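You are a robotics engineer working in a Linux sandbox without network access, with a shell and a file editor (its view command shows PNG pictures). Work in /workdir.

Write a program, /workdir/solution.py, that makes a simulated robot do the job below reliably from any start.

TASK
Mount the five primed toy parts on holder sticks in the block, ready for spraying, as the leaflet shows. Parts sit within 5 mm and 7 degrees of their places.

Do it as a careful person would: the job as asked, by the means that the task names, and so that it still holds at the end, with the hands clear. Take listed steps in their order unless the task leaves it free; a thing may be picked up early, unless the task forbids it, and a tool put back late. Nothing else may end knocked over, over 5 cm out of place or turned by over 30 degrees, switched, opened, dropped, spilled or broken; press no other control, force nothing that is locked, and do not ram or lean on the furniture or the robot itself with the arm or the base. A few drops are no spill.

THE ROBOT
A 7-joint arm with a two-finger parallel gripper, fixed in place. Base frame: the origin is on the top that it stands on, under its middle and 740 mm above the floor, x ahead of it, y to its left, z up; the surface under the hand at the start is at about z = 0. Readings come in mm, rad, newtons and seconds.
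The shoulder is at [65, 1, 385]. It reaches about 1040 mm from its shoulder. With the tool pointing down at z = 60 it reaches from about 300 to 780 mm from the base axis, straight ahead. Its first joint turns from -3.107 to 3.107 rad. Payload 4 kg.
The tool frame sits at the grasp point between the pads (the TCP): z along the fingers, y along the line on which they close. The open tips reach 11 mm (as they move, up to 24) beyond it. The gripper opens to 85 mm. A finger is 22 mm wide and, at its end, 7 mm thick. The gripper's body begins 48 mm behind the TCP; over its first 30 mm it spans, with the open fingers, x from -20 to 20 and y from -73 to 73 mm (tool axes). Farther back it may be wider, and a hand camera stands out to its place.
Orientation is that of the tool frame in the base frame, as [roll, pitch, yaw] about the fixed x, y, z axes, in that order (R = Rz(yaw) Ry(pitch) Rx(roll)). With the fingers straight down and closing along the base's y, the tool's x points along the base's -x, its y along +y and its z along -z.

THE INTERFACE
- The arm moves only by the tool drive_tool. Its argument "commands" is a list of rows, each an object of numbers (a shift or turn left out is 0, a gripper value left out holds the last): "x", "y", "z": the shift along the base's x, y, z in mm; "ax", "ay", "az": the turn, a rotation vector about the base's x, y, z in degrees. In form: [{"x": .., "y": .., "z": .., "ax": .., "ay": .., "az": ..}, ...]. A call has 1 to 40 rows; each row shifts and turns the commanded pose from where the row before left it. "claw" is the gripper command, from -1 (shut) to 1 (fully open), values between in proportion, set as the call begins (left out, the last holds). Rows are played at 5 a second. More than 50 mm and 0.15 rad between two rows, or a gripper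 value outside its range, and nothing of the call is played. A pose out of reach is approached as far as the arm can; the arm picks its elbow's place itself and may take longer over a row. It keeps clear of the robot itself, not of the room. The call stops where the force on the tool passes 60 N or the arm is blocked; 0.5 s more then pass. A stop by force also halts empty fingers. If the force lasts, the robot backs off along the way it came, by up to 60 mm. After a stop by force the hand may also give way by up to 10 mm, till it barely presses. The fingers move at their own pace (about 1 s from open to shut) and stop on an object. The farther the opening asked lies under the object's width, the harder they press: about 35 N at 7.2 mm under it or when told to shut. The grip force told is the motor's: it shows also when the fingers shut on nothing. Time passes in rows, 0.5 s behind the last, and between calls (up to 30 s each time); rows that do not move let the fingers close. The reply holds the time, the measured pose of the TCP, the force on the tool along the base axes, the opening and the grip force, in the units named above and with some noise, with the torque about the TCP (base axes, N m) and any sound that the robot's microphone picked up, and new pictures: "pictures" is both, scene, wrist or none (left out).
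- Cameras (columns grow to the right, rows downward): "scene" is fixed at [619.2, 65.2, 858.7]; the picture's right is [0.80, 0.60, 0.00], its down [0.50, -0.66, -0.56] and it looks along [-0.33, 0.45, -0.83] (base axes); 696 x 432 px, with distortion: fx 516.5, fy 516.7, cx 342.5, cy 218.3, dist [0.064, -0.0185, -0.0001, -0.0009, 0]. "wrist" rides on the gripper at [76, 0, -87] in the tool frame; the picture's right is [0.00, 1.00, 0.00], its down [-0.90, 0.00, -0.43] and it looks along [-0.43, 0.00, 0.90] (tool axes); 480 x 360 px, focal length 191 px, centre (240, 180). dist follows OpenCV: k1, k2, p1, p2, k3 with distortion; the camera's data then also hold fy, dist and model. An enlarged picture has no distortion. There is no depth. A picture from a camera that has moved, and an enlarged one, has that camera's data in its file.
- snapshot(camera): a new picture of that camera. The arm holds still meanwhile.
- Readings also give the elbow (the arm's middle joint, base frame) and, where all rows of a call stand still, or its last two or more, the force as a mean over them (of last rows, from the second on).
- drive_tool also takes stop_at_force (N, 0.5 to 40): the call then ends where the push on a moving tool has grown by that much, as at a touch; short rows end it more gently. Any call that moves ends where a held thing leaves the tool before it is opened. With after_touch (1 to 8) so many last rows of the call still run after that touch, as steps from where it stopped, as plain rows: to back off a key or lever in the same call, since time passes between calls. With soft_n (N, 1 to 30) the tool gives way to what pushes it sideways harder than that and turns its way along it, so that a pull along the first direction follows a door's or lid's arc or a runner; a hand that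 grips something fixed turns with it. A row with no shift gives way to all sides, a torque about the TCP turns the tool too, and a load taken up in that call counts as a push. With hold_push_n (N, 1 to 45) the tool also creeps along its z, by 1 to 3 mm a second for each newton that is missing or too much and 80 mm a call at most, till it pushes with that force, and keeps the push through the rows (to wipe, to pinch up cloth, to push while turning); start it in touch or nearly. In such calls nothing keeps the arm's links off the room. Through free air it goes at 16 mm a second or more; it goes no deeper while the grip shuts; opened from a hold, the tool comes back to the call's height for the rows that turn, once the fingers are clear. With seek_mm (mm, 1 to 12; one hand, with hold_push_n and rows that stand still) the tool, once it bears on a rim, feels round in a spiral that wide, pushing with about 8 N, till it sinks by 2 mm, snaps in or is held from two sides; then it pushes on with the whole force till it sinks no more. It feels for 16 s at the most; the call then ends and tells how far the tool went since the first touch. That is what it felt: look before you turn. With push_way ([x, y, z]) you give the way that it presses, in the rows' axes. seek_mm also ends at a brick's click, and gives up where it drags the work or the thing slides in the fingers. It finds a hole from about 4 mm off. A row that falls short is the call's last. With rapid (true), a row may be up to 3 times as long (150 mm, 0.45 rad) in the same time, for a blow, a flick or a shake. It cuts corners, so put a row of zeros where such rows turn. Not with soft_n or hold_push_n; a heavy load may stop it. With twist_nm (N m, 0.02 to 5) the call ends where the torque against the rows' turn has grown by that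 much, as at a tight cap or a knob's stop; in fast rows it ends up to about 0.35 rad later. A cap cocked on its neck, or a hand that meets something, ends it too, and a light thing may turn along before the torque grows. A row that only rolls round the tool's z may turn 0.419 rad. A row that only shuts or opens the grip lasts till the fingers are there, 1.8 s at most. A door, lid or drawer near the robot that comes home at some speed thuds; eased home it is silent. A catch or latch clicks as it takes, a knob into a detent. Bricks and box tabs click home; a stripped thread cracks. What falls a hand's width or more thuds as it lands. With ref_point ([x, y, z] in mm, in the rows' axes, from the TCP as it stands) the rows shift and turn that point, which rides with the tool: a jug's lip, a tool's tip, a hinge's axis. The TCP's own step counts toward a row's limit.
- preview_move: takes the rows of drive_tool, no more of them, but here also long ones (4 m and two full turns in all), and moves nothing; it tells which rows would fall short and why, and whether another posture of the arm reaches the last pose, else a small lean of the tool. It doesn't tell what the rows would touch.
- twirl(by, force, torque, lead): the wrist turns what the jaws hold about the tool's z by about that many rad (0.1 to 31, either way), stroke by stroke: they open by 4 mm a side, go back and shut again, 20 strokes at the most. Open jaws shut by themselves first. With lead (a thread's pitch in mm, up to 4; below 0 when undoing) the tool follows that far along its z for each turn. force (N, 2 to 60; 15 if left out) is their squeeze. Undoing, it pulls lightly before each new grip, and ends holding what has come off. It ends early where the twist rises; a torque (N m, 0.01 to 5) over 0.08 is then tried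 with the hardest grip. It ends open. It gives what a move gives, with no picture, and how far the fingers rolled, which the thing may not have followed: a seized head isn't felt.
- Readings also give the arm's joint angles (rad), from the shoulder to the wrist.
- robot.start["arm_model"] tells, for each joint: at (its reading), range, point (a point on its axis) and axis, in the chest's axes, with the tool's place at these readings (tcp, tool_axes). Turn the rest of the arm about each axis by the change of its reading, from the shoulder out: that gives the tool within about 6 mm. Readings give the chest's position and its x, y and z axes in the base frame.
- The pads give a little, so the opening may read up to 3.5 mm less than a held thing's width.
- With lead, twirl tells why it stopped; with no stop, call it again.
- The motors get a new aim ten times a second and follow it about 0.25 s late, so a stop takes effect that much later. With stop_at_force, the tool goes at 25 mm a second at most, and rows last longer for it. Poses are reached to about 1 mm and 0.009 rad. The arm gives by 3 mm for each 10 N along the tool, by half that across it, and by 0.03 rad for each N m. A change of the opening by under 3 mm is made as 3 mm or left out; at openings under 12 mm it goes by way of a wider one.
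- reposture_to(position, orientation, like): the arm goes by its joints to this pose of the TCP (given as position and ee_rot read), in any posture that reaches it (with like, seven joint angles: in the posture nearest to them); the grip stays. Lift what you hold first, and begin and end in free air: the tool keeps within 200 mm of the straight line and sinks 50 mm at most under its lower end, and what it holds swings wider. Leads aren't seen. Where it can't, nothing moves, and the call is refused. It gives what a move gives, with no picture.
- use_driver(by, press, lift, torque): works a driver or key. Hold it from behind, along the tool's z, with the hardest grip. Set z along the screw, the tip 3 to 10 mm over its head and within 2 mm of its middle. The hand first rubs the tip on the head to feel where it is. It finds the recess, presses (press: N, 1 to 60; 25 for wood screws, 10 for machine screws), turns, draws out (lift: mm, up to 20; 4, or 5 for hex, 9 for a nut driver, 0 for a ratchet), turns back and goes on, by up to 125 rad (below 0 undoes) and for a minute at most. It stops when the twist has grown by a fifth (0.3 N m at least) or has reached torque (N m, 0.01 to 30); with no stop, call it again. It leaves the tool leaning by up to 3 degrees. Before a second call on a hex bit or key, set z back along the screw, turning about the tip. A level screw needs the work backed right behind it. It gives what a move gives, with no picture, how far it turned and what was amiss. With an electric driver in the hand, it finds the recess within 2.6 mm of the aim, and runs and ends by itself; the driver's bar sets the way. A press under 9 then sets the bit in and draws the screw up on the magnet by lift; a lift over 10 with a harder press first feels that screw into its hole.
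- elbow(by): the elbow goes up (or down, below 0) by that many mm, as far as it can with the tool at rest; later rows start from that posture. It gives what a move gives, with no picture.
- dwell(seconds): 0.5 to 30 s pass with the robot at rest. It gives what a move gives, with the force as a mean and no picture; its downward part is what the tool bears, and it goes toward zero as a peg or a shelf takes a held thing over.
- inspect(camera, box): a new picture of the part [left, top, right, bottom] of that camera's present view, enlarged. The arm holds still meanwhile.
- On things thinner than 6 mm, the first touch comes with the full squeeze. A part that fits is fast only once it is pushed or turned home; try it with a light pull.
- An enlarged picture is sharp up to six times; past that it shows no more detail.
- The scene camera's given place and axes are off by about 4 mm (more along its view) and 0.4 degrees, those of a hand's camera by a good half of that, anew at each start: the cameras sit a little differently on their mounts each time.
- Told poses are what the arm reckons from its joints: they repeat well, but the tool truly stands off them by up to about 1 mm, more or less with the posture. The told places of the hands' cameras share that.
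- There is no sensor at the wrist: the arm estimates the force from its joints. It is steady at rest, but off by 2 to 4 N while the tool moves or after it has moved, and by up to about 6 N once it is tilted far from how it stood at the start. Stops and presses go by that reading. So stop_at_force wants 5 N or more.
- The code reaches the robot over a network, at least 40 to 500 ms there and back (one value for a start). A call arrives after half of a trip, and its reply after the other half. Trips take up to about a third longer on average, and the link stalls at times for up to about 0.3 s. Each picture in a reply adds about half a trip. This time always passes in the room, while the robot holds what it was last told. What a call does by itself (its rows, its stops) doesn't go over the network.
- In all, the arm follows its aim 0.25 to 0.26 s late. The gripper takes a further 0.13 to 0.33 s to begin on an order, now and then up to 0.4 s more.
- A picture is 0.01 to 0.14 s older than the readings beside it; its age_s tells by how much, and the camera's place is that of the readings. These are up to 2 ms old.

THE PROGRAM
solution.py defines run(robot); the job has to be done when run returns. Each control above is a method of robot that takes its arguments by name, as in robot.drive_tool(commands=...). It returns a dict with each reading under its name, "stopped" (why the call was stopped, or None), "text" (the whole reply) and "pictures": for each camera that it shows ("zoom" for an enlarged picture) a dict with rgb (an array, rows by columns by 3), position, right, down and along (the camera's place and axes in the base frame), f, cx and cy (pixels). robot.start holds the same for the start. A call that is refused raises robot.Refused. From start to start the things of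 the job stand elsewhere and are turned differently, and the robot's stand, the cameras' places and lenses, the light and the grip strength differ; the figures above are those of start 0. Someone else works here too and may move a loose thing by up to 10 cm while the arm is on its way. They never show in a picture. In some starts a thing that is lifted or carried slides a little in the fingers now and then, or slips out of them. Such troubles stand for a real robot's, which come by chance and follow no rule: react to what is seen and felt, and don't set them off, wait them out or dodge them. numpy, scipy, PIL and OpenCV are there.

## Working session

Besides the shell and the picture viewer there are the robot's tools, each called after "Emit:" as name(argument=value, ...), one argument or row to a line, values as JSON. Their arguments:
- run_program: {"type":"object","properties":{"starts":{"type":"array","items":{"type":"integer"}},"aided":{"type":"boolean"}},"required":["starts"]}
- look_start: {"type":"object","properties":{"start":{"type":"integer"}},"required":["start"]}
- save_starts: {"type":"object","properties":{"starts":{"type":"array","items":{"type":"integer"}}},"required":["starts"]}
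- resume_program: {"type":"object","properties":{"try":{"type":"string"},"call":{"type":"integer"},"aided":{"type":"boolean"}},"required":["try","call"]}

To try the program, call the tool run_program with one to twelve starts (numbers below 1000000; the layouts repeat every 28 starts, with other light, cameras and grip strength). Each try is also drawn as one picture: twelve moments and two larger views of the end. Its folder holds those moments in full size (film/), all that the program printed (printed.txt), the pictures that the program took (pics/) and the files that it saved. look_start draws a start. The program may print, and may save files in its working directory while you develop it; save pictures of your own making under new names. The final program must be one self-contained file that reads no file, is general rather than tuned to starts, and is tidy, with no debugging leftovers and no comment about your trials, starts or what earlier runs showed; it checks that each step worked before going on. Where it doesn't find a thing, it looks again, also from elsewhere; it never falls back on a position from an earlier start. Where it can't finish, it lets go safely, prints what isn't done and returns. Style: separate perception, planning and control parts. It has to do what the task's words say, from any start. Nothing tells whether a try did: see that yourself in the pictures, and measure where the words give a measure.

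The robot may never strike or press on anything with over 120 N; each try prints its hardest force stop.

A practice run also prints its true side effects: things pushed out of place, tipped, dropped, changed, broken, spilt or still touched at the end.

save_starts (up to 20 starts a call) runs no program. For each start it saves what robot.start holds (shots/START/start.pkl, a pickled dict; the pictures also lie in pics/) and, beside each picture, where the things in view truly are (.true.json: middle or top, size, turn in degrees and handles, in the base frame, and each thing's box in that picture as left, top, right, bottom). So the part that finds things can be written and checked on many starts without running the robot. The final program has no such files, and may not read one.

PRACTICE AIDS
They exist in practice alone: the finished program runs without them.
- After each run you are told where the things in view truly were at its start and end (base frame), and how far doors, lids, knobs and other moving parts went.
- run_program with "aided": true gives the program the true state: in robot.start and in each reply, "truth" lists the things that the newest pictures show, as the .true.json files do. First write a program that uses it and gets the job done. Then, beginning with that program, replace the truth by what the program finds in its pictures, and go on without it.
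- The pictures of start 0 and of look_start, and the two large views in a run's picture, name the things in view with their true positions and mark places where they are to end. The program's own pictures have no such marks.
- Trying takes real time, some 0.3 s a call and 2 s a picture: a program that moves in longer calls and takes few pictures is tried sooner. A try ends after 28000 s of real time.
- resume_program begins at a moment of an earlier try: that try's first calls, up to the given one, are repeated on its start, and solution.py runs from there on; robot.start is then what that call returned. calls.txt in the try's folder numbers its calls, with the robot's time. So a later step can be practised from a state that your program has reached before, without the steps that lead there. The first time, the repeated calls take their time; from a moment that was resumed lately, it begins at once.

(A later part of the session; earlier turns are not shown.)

```bash
cd /workdir && wc -l src/*.py && cat src/3_planning.py
```

```text
   346 src/1_model.py
   667 src/2_perception.py
   523 src/3_planning.py
    92 src/4_control.py
   527 src/5_job.py
  2155 total
# ======================================================================================================================
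# Planning
# ======================================================================================================================

class Kinematics:
    """The arm's joints: exact from angles to poses, and close to exact from poses to angles."""
    UPPER_ARM, FOREARM, HAND = 420.8, 314.3, 309.5
    SWIVELS = np.radians([0, -20, 20, -40, 40, -60, 60])

    def __init__(self, start):
        model, chest = start["arm_model"], np.array(start["chest position"])
        self.at, self.axes = np.array(model["at"]), unit(np.array(model["axis"]))
        self.points = np.array(model["point"]) + chest
        self.tool = pose_of(np.array(model["tcp"]) + chest, np.array(model["tool_axes"]).T)
        self.low, self.high = np.array(model["range"]).T
        self.shoulder = np.append(self.points[0, :2], self.points[1, 2])

    def forward(self, angles):
        """The tool's pose, and a point and the axis of each joint."""
        so_far, points, axes = np.eye(4), [], []
        for i, (point, axis) in enumerate(zip(self.points, self.axes)):
            rotation = turn(np.multiply.outer(angles[..., i] - self.at[i], axis))
            so_far = so_far @ pose_of(point - rotation @ point, rotation)
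            points.append(carried(so_far, [point])[..., 0, :])
            axes.append(so_far[..., :3, :3] @ axis)
        return so_far @ self.tool, np.stack(points, -2), np.stack(axes, -2)

    def links(self, angles):
        """The tool's pose, the elbow and the wrist."""
        tool, points, _ = self.forward(angles)
        return tool, points[..., 3, :], place_of(tool) - self.HAND * axis_of(tool)

    def leeway(self, angles):
        return np.minimum(angles - self.low, self.high - angles)

    def postures(self, poses):
        """For each pose, the angles (n, k, 7) of k postures, what each costs, their elbows and the wrist."""
        wrist = place_of(poses) - self.HAND * axis_of(poses)
        way = unit(wrist - self.shoulder)[:, None]
        span = np.linalg.norm(wrist - self.shoulder, axis=-1)[:, None]
        a, b = self.UPPER_ARM, self.FOREARM
        bend = np.arccos(np.clip((span ** 2 - a * a - b * b) / (2 * a * b), -1, 1))
        lean = np.arccos(np.clip((span ** 2 + a * a - b * b) / (2 * a * span), -1, 1))[..., None]
        above = unit(UP - way * way[..., 2:])
        out = above * np.cos(self.SWIVELS)[:, None] + np.cross(way, above) * np.sin(self.SWIVELS)[:, None]
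        upper = way * np.cos(lean) + out * np.sin(lean)
        elbow = self.shoulder + a * upper
        side = np.where(dot(upper[..., :2], way[..., :2]) < 0, -1, 1)
        q1, q2 = np.arctan2(side * upper[..., 1], side * upper[..., 0]), side * np.arccos(upper[..., 2])
        frame = yawed(q1) @ pitched(q2)
        fore = np.einsum("nkji,nkj->nki", frame, wrist[:, None] - elbow)
        q3, q4 = -np.arctan2(fore[..., 1], fore[..., 0]), bend + 0 * q1
        rest = np.swapaxes(frame @ yawed(-q3) @ pitched(q4), -1, -2) @ poses[:, None, :3, :3] @ yawed(np.pi)
        angles = np.concatenate([np.stack([
            q1, q2, q3, q4, -np.arctan2(s * rest[..., 1, 2], s * rest[..., 0, 2]),
            s * np.arccos(np.clip(rest[..., 2, 2], -1, 1)), -np.arctan2(s * rest[..., 2, 1], -s * rest[..., 2, 0]),
        ], -1) for s in (1, -1)], 1)
        room = self.leeway(angles) * [1, 1, 1, 2, 1, 1, 1]
        room[..., 3] = np.minimum(room[..., 3], (angles[..., 3] - 0.2) * 0.7)
        cost = (np.tile(self.SWIVELS, 2) ** 2 + 8 * (np.maximum(0.45 - room, 0) ** 2).sum(-1)
                + 6 * np.maximum(0.3 - abs(angles[..., 5]), 0) ** 2)
        return angles, np.where(room.min(-1) > 0.08, cost, np.inf), np.tile(elbow, (1, 2, 1)), wrist

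    def solve(self, angles, target, whole_pose=True):
        """Angles near the given ones that bring the tool to the target, or only its TCP there, by the big joints."""
        angles = angles.copy()
        rows, joints = (6, list(range(7))) if whole_pose else (3, [0, 1, 2, 3])
        for _ in range(8):
            tool, points, axes = self.forward(angles)
            shift, rotation = pose_error(tool, target)
            jacobian = np.vstack([np.cross(axes, place_of(tool) - points).T / 300, axes.T])[:rows, joints]
            damping = (1e-3 if whole_pose else 3e-2) * np.eye(rows)
            step = jacobian.T @ np.linalg.solve(jacobian @ jacobian.T + damping, np.r_[shift / 300, rotation][:rows])
            angles[joints] += step / max(1, abs(step).max() / 0.3)
            angles = np.clip(angles, self.low + 0.03, self.high - 0.03)
        return angles


@lru_cache(maxsize=None)
def hand_model(opening, closing_to):
    """The hand's boxes with a margin on all but the fingers, and points on the fingers and on the rest."""
    fingers, rest = hand_boxes(opening, closing_to)
    rest = [b.grown(3) for b in rest + [HAND_CAMERA_BOX]]
    return (fingers + rest, np.vstack([b.rim_points(12) for b in fingers]), np.vstack([b.rim_points(30) for b in rest]))


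def nearest(boxes, points):
    return np.min([b.distance(points) for b in boxes], 0)


class Space:
    """The things in the arm's way, and how far a pose keeps from them."""

    def __init__(self, world, without=(), ground=TABLE):
        self.floors = [ground, world.board.solid] + ([world.block.solid] if world.block else [])
        self.tall = STAND + [world.leaflet.solid.grown(4) if world.leaflet else UNDER_LEAFLET_HEIGHT]
        self.mid_board = MID_BOARD.moved(world.board.pose)
        self.balls = balls_of(thing for thing in world.things if thing not in without)
        if world.rack is not None:
            rack = world.board.pose @ world.rack
            saddles = carried(rack, SADDLES)
            self.balls = np.vstack([self.balls, np.c_[saddles, np.full(len(saddles), SADDLE_RADIUS)]])
            self.tall.append(WALL.moved(rack))

    def hand_room(self, poses, opening, closing_to=None):
        """The room under the finger tips, and the least room anywhere else round the hand."""
        boxes, finger_points, other_points = hand_model(round(opening), closing_to and round(closing_to))
        fingers, others = carried(poses, finger_points), carried(poses, other_points)
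        room = np.minimum(nearest(self.tall + [ARM_BASE], fingers).min(-1),
                          nearest(self.floors + self.tall + [ARM_BASE], others).min(-1))
        if len(self.balls):
            centres = carried(inverse(poses), self.balls[:, :3])
            room = np.minimum(room, (nearest(boxes, centres) - self.balls[:, 3]).min(-1))
        return nearest(self.floors, fingers).min(-1), room

    def arm_room(self, shoulder, elbow, wrist):
        along = np.linspace(0, 1, 8)[:, None]
        elbow, wrist = elbow[..., None, :], wrist[..., None, :]
        points = np.concatenate([shoulder + (elbow - shoulder) * along[2:], elbow + (wrist - elbow) * along], -2)
        return nearest(self.floors + self.tall, points).min(-1) - 62

    def ball_room(self, points):
        """How far points are from the turned things and the saddles."""
        distances = np.linalg.norm(points[..., None, :] - self.balls[:, :3], axis=-1)
        return (distances - self.balls[:, 3]).min(-1, initial=1e3)

    def thing_room(self, kind, poses):
        """The room round a thing of that kind: from the floors, and from all else."""
        centres, radii = carried(poses, np.outer(kind.balls[:, 0], UP)), kind.balls[:, 1]
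        room = np.minimum(nearest(self.tall + [ARM_BASE], centres), self.ball_room(centres))
        return (nearest(self.floors, centres) - radii).min(-1), (room - radii).min(-1)


@dataclass
class Stance:
    """A tool pose, with the pose from which it is approached and the arm's angles there."""
    cost: float
    pose: np.ndarray
    hover: np.ndarray
    angles: np.ndarray


@dataclass
class Grasp:
    stance: Stance
    thing: Thing
    opening: float

    @property
    def held(self):
        """The thing in the tool's frame."""
        return Thing(self.thing.kind, inverse(self.stance.pose) @ self.thing.pose)


@dataclass
class Push:
    stance: Stance
    shift: np.ndarray


def open_width(kind, tight=False):
    """The opening with which a thing is approached and left."""
    return kind.width + (7 if tight else 18 if kind in STICKS else 13)


class Planner:
    HOVER = 55.0
    SPINS = all_round(10)

    def __init__(self, kinematics, scene_lens):
        self.kinematics, self.scene_lens = kinematics, scene_lens
        self.shunned = []  # tool poses that led to trouble
        self.pushed = []  # places from which pushes have begun

    def stances(self, space, poses, hovers, opening, near, extra=0.0, closing_to=None, keep=1, in_view=0.0):
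        """The best few of the tool poses that the arm can take up, coming from their hovers. It costs `in_view` if
        the forearm hides the fingers from the scene camera."""
        _, cost, elbow, wrist = self.kinematics.postures(poses)
        angles, hover_cost, hover_elbow, hover_wrist = self.kinematics.postures(hovers)
        cost = cost + hover_cost + 0.12 * abs(angles - near).sum(-1) + np.reshape(extra, (-1, 1))
        if in_view:
            forearm = elbow[..., None, :] + (wrist[:, None] - elbow)[..., None, :] * np.linspace(0, 1, 6)[:, None]
            sight = unit(self.scene_lens.eye - place_of(poses))[:, None, None]
            aside = np.linalg.norm(np.cross(forearm - place_of(poses)[:, None, None], sight), axis=-1).min(-1)
            cost += in_view * (aside < 75)
        for pose in self.shunned:
            cost += 2 * np.exp(-(((poses - pose)[:, :3] / [0.4, 0.4, 0.4, 40]) ** 2).sum((1, 2)))[:, None]
        order = np.argsort(cost.min(1))[:np.isfinite(cost.min(1)).sum()]
        found = []
        for batch in np.split(order, range(48, len(order), 48)):
            if not len(batch) or (len(found) >= keep and found[keep - 1].cost <= cost[batch[0]].min()):
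                break
            tips, room = space.hand_room(poses[batch], opening, closing_to)
            arm = np.minimum(space.arm_room(self.kinematics.shoulder, elbow[batch], wrist[batch, None]),
                             space.arm_room(self.kinematics.shoulder, hover_elbow[batch], hover_wrist[batch, None]))
            total = cost[batch] + np.where(arm > 5, np.maximum(1 - arm / 40, 0), np.inf)
            total += np.where((tips > 1) & (room > 1), 3 * np.maximum(1 - room / 12, 0) ** 2, np.inf)[:, None]
            for i, options in zip(batch, total):
                if (np.isfinite(options.min()) and min(space.hand_room(hovers[i], opening)) > 6
                        and (not closing_to or space.hand_room(poses[i], closing_to)[1] > -1)):
                    found.append(Stance(options.min(), poses[i], hovers[i], angles[i, options.argmin()]))
            found.sort(key=lambda s: s.cost)
        return found[:keep]

    def viewpoint(self, space, target, distance, headings, slant, near):
        """A stance from which the hand camera looks down at a target, about as far off, turned and slanted as asked."""
        heading, off, slants, reach = np.array(list(product(
            headings, np.radians([0, -15, 15, -35, 35, -70, 70]), range(-45, 46, 15), distance * np.array([1, 1.3])))).T
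        rotation = yawed(heading + off) @ turn(np.outer(np.pi + np.radians(slants), [1, 0, 0]))
        poses = pose_of(target - reach[:, None] * rotation[..., 2], rotation) @ inverse(SIGHT_PAST_FINGERS)
        extra = abs(abs(slants) - slant) / 30 + 2 * abs(off) + 2 * (reach / distance - 1)
        return first(self.stances(space, poses, poses, 85, near, extra))

    def showing(self, world, held, near):
        """A stance over the board that shows the scene camera a held part's socket, or a held stick from its side."""
        spots = carried(world.board.pose, grid((240, 100), 50, (200, 280)))
        spots = spots[self.scene_lens.frames(self.scene_lens.project(spots), margin=70)]
        spots = spots[np.argsort(abs(np.linalg.norm(spots[:, :2], axis=1) - 550))[:12], None]
        rotations = all_round(30)[:, None, None] @ pitched(np.radians([180, 150, 120, 95, 70]))[:, None] @ all_round(45)
        rotations = rotations.reshape(-1, 3, 3)
        sight = unit(self.scene_lens.eye - spots)
        side_on, foot_on = abs(dot(sight, rotations[:, :, 1])), -dot(sight, rotations @ axis_of(held.pose))
        facing = side_on if held.kind in STICKS else foot_on
        poses = pose_of(spots, rotations).reshape(-1, 4, 4)
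        return first(self.stances(Space(world), poses, poses, held.kind.width, near, 12 * (1 - facing), in_view=6))

    def grasps(self, world, thing, near, tight):
        """Ways to take hold of a thing where it is, best first. Tight ones open less, and grip a rod anywhere."""
        kind, axis = thing.kind, axis_of(thing.pose)
        is_stick, opening = kind in STICKS, open_width(kind, tight)
        square = np.arctan2(axis[1], axis[0]) + np.pi / 2
        heading, slope, tilt = np.array(list(product(
            square + np.radians(np.arange(0, 360, 15)), np.radians([0, -8, 8, -16, 16, -24, 24] if is_stick else [0]),
            np.radians(np.arange(-70, 71, 5 if is_stick else 10))))).T
        closing = np.c_[np.cos(heading) * np.cos(slope), np.sin(heading) * np.cos(slope), np.sin(slope)]
        skew = abs(90 - degrees_between(closing, axis))
        if is_stick:
            closing = unit(closing - np.outer(closing @ axis, axis))
        down = unit(closing * closing[:, 2:] - UP)
        z = down * np.cos(tilt)[:, None] + np.cross(closing, down) * np.sin(tilt)[:, None]
        rotation = np.stack([np.cross(closing, z), closing, z], -1)
        tip_unseen = rotation[..., 0] @ axis > 0
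        extra = 3 * abs(slope) + (1.0 * tip_unseen if is_stick else skew / 15 + 0.5 * tilt ** 2)
        extra += is_stick * np.maximum(degrees_between(z, -axis) - 75, 0) / 10
        usable = skew < (7.6 if is_stick else 62)
        rotation, extra = rotation[usable], extra[usable]
        poses, costs = [], []
        for height in self.grip_heights(kind, tight):
            at = pose_of(place_of(thing.pose) + axis * height, rotation)
            depth = self.grip_depth(world, kind, at, opening)
            poses.append(shifted(at, -axis_of(at) * depth[:, None]))
            costs.append(extra + self.shallow_cost(kind, depth, rotation, axis) + abs(height - kind.waist) / 60)
        poses, costs = np.concatenate(poses), np.concatenate(costs)
        if is_stick:
            room = cork_room(kind, inverse(poses) @ thing.pose)
            costs += np.where(room > 1, np.maximum(4 - room, 0) / 3, np.inf)
        poses, costs = poses[np.isfinite(costs)], costs[np.isfinite(costs)]
        hovers = np.concatenate([shifted(poses, UP * self.HOVER), shifted(poses, -axis_of(poses) * self.HOVER)])
        found = self.stances(Space(world, [thing]), np.concatenate([poses, poses]), hovers, opening, near,
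< truncated lines 267-302 >
...nes(self, space, thing):
        """Ways to push a lying thing: cost, start and shift. The cost is low if that would give it room all round."""
        kind, axis, balls = thing.kind, axis_of(thing.pose), thing.balls()
        middle, along = kind.length / 2, unit(axis * [1, 1, 0])
        lines = [(kind.waist + 1, way, 0.0, 42) for way in circle(1, 0, 12)[0]]  # height, way, swing and run-up
        if kind in STICKS:
            lines = [(0, along, 0.0, 20), (kind.length, -along, 0.0, 20)]
            for height, side in product(np.linspace(8, kind.length - 8, 5), (-1, 1)):
                swing = 12 * (height - middle) / kind.length ** 2
                lines.append((height, side * np.cross(UP, along), swing, 21 + kind.radius_at(height)))
        for (height, way, swing, lead), length in product(lines, (12, 25, 40)):
            shares = (1 + swing * (kind.balls[:, 0] - middle)) / (1 + swing * (height - middle))
            path = balls[:, :3] + np.linspace(0.25, 1, 4)[:, None, None] * np.outer(shares, way * length)
            rooms = np.minimum(space.ball_room(path), space.floors[2].distance(path)) - balls[:, 3]
            astray = np.maximum(space.mid_board.distance(path[-1]) - 65, 0).max()
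            start = on_axis(thing, [height])[0] - way * lead
            tried = sum(np.linalg.norm(start - place) < 10 for place in self.pushed)
            cost = (20 - np.minimum(rooms[-1], 20).mean()) / 2 + max(-rooms.min(), 0) / 2 + astray / 4 + 4 * tried
            yield cost, start, way * (length + 6)

    def choose_push(self, world, thing, near):
        """A push with the shut fingers that frees a thing which can't be gripped where it lies."""
        space, tilts = Space(world, [thing]), np.radians(grid(50, 25))
        starts, poses, shifts, costs = [], [], [], []
        for cost, start, shift in self.push_lines(space, thing):
            square = yawed(np.arctan2(shift[1], shift[0])) @ all_round(90) @ pitched(np.pi)
            at = pose_of(start, (turn(tilts)[:, None] @ square).reshape(-1, 3, 3))
            pose = shifted(at, -axis_of(at) * self.grip_depth(world, thing.kind, at, 0)[:, None])
            rooms = [space.hand_room(shifted(pose, shift * share), 0) for share in (0.5, 1)]
            tips = carried(pose, [UP * finger_reach(0)])[:, 0]
            usable = (np.min(rooms, (0, 1)) > 1) & (tips[:, 2] < start[2] + 6)
            poses += list(pose[usable])
            costs += list(cost + 3 * np.repeat(dot(tilts, tilts), 4)[usable])
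            starts, shifts = starts + [start] * usable.sum(), shifts + [shift] * usable.sum()
        if poses:
            poses = np.array(poses)
            for stance in self.stances(Space(world), poses, shifted(poses, UP * self.HOVER), 0, near, costs):
                chosen = np.where((poses == stance.pose).all((1, 2)), costs, np.inf).argmin()
                self.pushed.append(starts[chosen])
                return Push(stance, shifts[chosen])

    def placing(self, space, held, poses, near, extra):
        """The best stance that puts the held thing in one of the poses, in the scene camera's sight if it can."""
        tools = poses @ inverse(held.pose)
        eyes = carried(inverse(tools), [self.scene_lens.eye])[:, 0]
        hidden = np.min([b.entry(eyes, unit(place_of(held.pose) - eyes)) for b in hand_model(40, None)[0]], 0) < np.inf
        in_view = 1.5 if held.kind in STICKS else 0.6
        extra = extra + in_view * hidden + 0.35 * np.radians(degrees_between(axis_of(tools), -UP)) ** 4
        return first(self.stances(space, tools, shifted(tools, UP * self.HOVER), open_width(held.kind), near, extra,
                                  held.kind.width, in_view=in_view))

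    def mounting(self, space, world, held, hole, near):
        """The best stance that mounts the held thing; a stick may be let go a little above the hole's bottom."""
        gaps = np.array([0, 3, 6, 9] if held.kind in STICKS else [0])
        poses = pose_of(world.seat(held.kind, hole) + np.outer(gaps, UP)[:, None], self.SPINS).reshape(-1, 4, 4)
        return self.placing(space, held, poses, near, np.repeat(gaps, len(self.SPINS)) / 8)

    def free_spots(self, space, world):
        """A few places on the board, and their costs, that have room round them and are easy to reach."""
        spots = carried(world.board.pose, grid((290, 100), 20)) + UP * 20
        room = np.minimum(nearest(space.floors[2:] + space.tall + [ARM_BASE], spots), space.ball_room(spots))
        costs = (np.maximum(90 - room, 0) / 25) ** 2 + ((np.linalg.norm(spots[:, :2], axis=1) - 540) / 150) ** 2
        chosen = []
        for i in np.argsort(costs):
            if len(chosen) < 4 and room[i] > 35 and all(np.linalg.norm(spots[i] - spots[j]) > 70 for j in chosen):
                chosen.append(i)
        return zip(spots[chosen], costs[chosen])

    def setting_down(self, space, world, held, rotations, near):
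        """The best stance that puts the held thing on the board in one of the rotations, its top towards the robot."""
        kind, axes, poses, costs = held.kind, rotations[:, :, 2], [], []
        for spot, cost in self.free_spots(space, world):
            feet = (spot - axes * kind.length / 2) * [1, 1, 0] + np.outer(BOARD_TOP + kind.depth_under(axes), UP)
            poses += [pose_of(feet + UP * gap, rotations) for gap in (0.5, 3.5, 6.5)]
            blocked = np.where(space.thing_room(kind, poses[-1])[1] > 8, 0, np.inf)
            blocked[world.block.solid.distance(feet) < 15] = np.inf
            costs += [cost + blocked + gap + 1.5 * (1 + axes[:, :2] @ unit(spot[:2])) for gap in (0, 1, 3)]
        return self.placing(space, held, np.concatenate(poses), near, np.concatenate(costs)) if poses else None

    def standing(self, _):
        return self.SPINS

    @staticmethod
    def lying(held):
        """Rotations in which a held thing lies, with the fingers about level on both sides of it."""
        rolls = np.radians([0, -25, 25, 180, 155, 205]) - np.arctan2(held.pose[1, 0], held.pose[1, 1])
        return (all_round(20)[:, None] @ pitched(held.kind.lying_tilt) @ yawed(rolls)).reshape(-1, 3, 3)

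    def hanging(self, held):
        """Rotations that a held thing has with the fingers pointing down."""
        return self.SPINS @ pitched(np.pi) @ held.pose[:3, :3]

    def destinations(self, world, kind, without=(), may_mount=True):
        """Where a held thing may go, each with its extra cost and the planning of a stance for it."""
        space = Space(world, without)
        for rank, hole in enumerate(world.free_holes(kind) if may_mount else []):
            yield 3.0 * rank, hole, lambda held, near, hole=hole: self.mounting(space, world, held, hole, near)
        for extra, way in [(4.5, self.standing)] * (kind in PARTS) + [(12.0, self.lying), (24.0, self.hanging)]:
            yield extra, None, lambda held, near, way=way: self.setting_down(space, world, held, way(held), near)

    def delivery(self, world, held, near, may_mount):
        """The hole (None for the board) and the stance that a held thing is best brought to."""
        best = (np.inf, None, None)
        for extra, hole, plan in self.destinations(world, held.kind, may_mount=may_mount):
            stance = plan(held, near) if extra < best[0] else None
            if stance and extra + stance.cost < best[0]:
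                best = (extra + stance.cost, hole, stance)
        return best[1:]

    def choose_grasp(self, world, things, near, may_mount=True, tight=False):
        """The grasp on any of the things that costs least together with what follows it."""
        choices = [(thing, self.grasps(world, thing, near, tight)) for thing in things]
        trials = [(extra + grasps[0].stance.cost, extra, plan, grasps) for thing, grasps in choices if grasps
                  for extra, _, plan in self.destinations(world, thing.kind, [thing], may_mount)]
        best = (np.inf, None)
        for _, extra, plan, grasps in sorted(trials, key=lambda trial: trial[0]):
            known = {}
            for grasp in grasps:
                if extra + grasp.stance.cost + 1 >= best[0]:
                    break
                key = tuple(np.round(np.r_[axis_of(grasp.held.pose) * 30, place_of(grasp.held.pose) / 2]))
                if key not in known:
                    known[key] = plan(grasp.held, grasp.stance.angles)
                if known[key]:
                    best = min(best, (extra + grasp.stance.cost + known[key].cost, grasp), key=lambda b: b[0])
        return best[1] if best[1] or tight else self.choose_grasp(world, things, near, may_mount, tight=True)

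    def room_along(self, space, angles, opening, held):
        """The tool's places at a series of joint angles, and the least room round arm, hand and held thing there."""
        tools, elbows, wrists = self.kinematics.links(angles)
        rooms = [*space.hand_room(tools, opening), space.arm_room(self.kinematics.shoulder, elbows, wrists)]
        if held:
            rooms += space.thing_room(held.kind, tools @ held.pose)
        return place_of(tools), np.min(rooms, 0)

    def raised(self, angles, height):
        """Angles near the given ones that keep the whole hand above a height."""
        for _ in range(2):
            tool, _, wrist = self.kinematics.links(angles)
            lowest = min(tool[2, 3], wrist[2] - 40, (tool @ HAND_CAMERA)[2, 3] - 10)
            if lowest < height - 5:
                angles = self.kinematics.solve(angles, shifted(tool, UP * (height - lowest)), whole_pose=False)
        return angles

    def waypoints(self, space, start, goal, loaded):
        """The two ends of a way, and angles that it may lead through: over the ends, and at heights between them."""
        stops, forward = [start, goal], self.kinematics.forward
        for angles, rise in product((start, goal), (35, 90, 180)):
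            stops.append(self.kinematics.solve(angles, shifted(forward(angles)[0], UP * rise)))
        between = list(np.linspace(start, goal, int(abs(goal - start).max() / 0.6) + 3))
        if loaded:
            drawn_in = [pose_of(space.mid_board.nearest_point(place_of(forward(angles)[0]))) for angles in between]
            between += [self.kinematics.solve(*pair, whole_pose=False) for pair in zip(between, drawn_in)]
        for angles in between:
            for height in (0, 140, 190, 240, 300, 360, 430, 520):
                angles = self.raised(angles, height)
                if abs(np.array(stops) - angles).max(1).min() > 0.04:
                    stops.append(angles)
        return np.array(stops)

    def route(self, space, start, goal, opening, held=None):
        """A free way from one set of joint angles to another, as the stops between straight joint moves."""
        stops = self.waypoints(space, start, goal, bool(held))
        routes = (self.shortest_route(space, stops, opening, held, margin) for margin in (22, 12, 5))
        return first(filter(None, routes))

    def shortest_route(self, space, stops, opening, held, margin):
        """Keeps a margin from all things, or less near an end that has less, and a load over the board if it can."""
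        places, rooms = self.room_along(space, stops, opening, held)

        def needed_room(at):
            from_ends = np.linalg.norm(at[:, None] - places[:2], axis=-1)
            return np.minimum((rooms[:2] - 1.5 + from_ends * margin / 180).min(1), margin)

        @lru_cache(maxsize=None)
        def is_clear(i, j):
            steps = np.linspace(stops[i], stops[j], int(turns[i, j] / 0.025) + 3)
            at, room = self.room_along(space, steps, opening, held)
            chord = at[-1] - at[0]
            along = np.clip((at - at[0]) @ chord / (chord @ chord + 1e-6), 0, 1)
            return ((room > needed_room(at)).all() and at[:, 2].min() > at[[0, -1], 2].min() - 35
                    and np.linalg.norm(at - at[0] - np.outer(along, chord), axis=1).max() < 150)

        turns, free = abs(stops[:, None] - stops).max(-1), rooms > needed_room(places)
        costs = 0.3 + turns + np.linalg.norm(places[:, None] - places, axis=-1) / 300
        if held:
            halfway = place_of(self.kinematics.forward((stops[:, None] + stops) / 2)[0])
            astray = np.maximum(space.mid_board.distance(halfway), 0)
            costs *= 1 + np.minimum(2 * astray + astray.diagonal() + astray.diagonal()[:, None], 400) / 200
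        costs[(turns > 1.6) | ~np.outer(free, free)] = np.inf
        while True:
            distances, towards_goal = dijkstra(costs, indices=1, return_predecessors=True)
            if np.isinf(distances[0]):
                return None
            path = [0]
            while path[-1] != 1:
                path.append(towards_goal[path[-1]])
            blocked = next((leg for leg in zip(path, path[1:]) if not is_clear(*sorted(leg))), None)
            if not blocked:
                return list(stops[path[1:]])
            costs[blocked] = costs[blocked[::-1]] = np.inf

    def lift_off(self, world, held, angles, lift):
        """The shift that lifts a load and, given room, takes it in from the edges, though not over the block."""
        space, tool = Space(world), self.kinematics.forward(angles)[0]
        middle = carried(tool, [held.middle])[0]
        shifts = lift + grid(120, 20) @ world.board.pose[:3, :3].T
        costs = np.maximum(space.mid_board.distance(middle + shifts), 0) + 0.3 * np.linalg.norm(shifts - lift, axis=1)
        to_beat = costs[len(costs) // 2]
        costs[world.block.solid.distance((middle + shifts) * [1, 1, 0] + UP * BLOCK_TOP) < 25] = np.inf
        for i in np.argsort(costs)[:min((costs < to_beat).sum(), 20)]:
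            goals = shifted(tool, np.outer(np.linspace(0, 1, 16), shifts[i]))
            path = np.array(list(accumulate(goals[1:], self.kinematics.solve, initial=angles)))
            places, rooms = self.room_along(space, path, held.kind.width, held)
            if (abs(places - place_of(goals)).max() < 1 and self.kinematics.leeway(path[-1]).min() > 0.15
                    and rooms.min() > min(rooms[0] - 1, 6) and rooms[-1] > 10):
                return shifts[i]
        return lift

    def way_out(self, space, pose, angles, opening):
        """Where to draw the open hand straight back to from among things."""
        options = []
        for way, length in product((UP, unit(UP - axis_of(pose)), -axis_of(pose)), (30, 60, 90)):
            path = shifted(pose, np.outer(np.linspace(0, length, length // 5 + 1), way))
            reached = self.kinematics.forward(self.kinematics.solve(angles, path[-1]))[0]
            rooms = np.minimum(*space.hand_room(path, opening))
            merit = 5 * min(rooms[1:].min() - min(rooms[0], 3), 0) + min(rooms[-1], 20) - length / 30
            options.append((merit - np.linalg.norm(pose_error(reached, path[-1])[0]), path[-1]))
        return max(options, key=lambda option: option[0])[1]
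```

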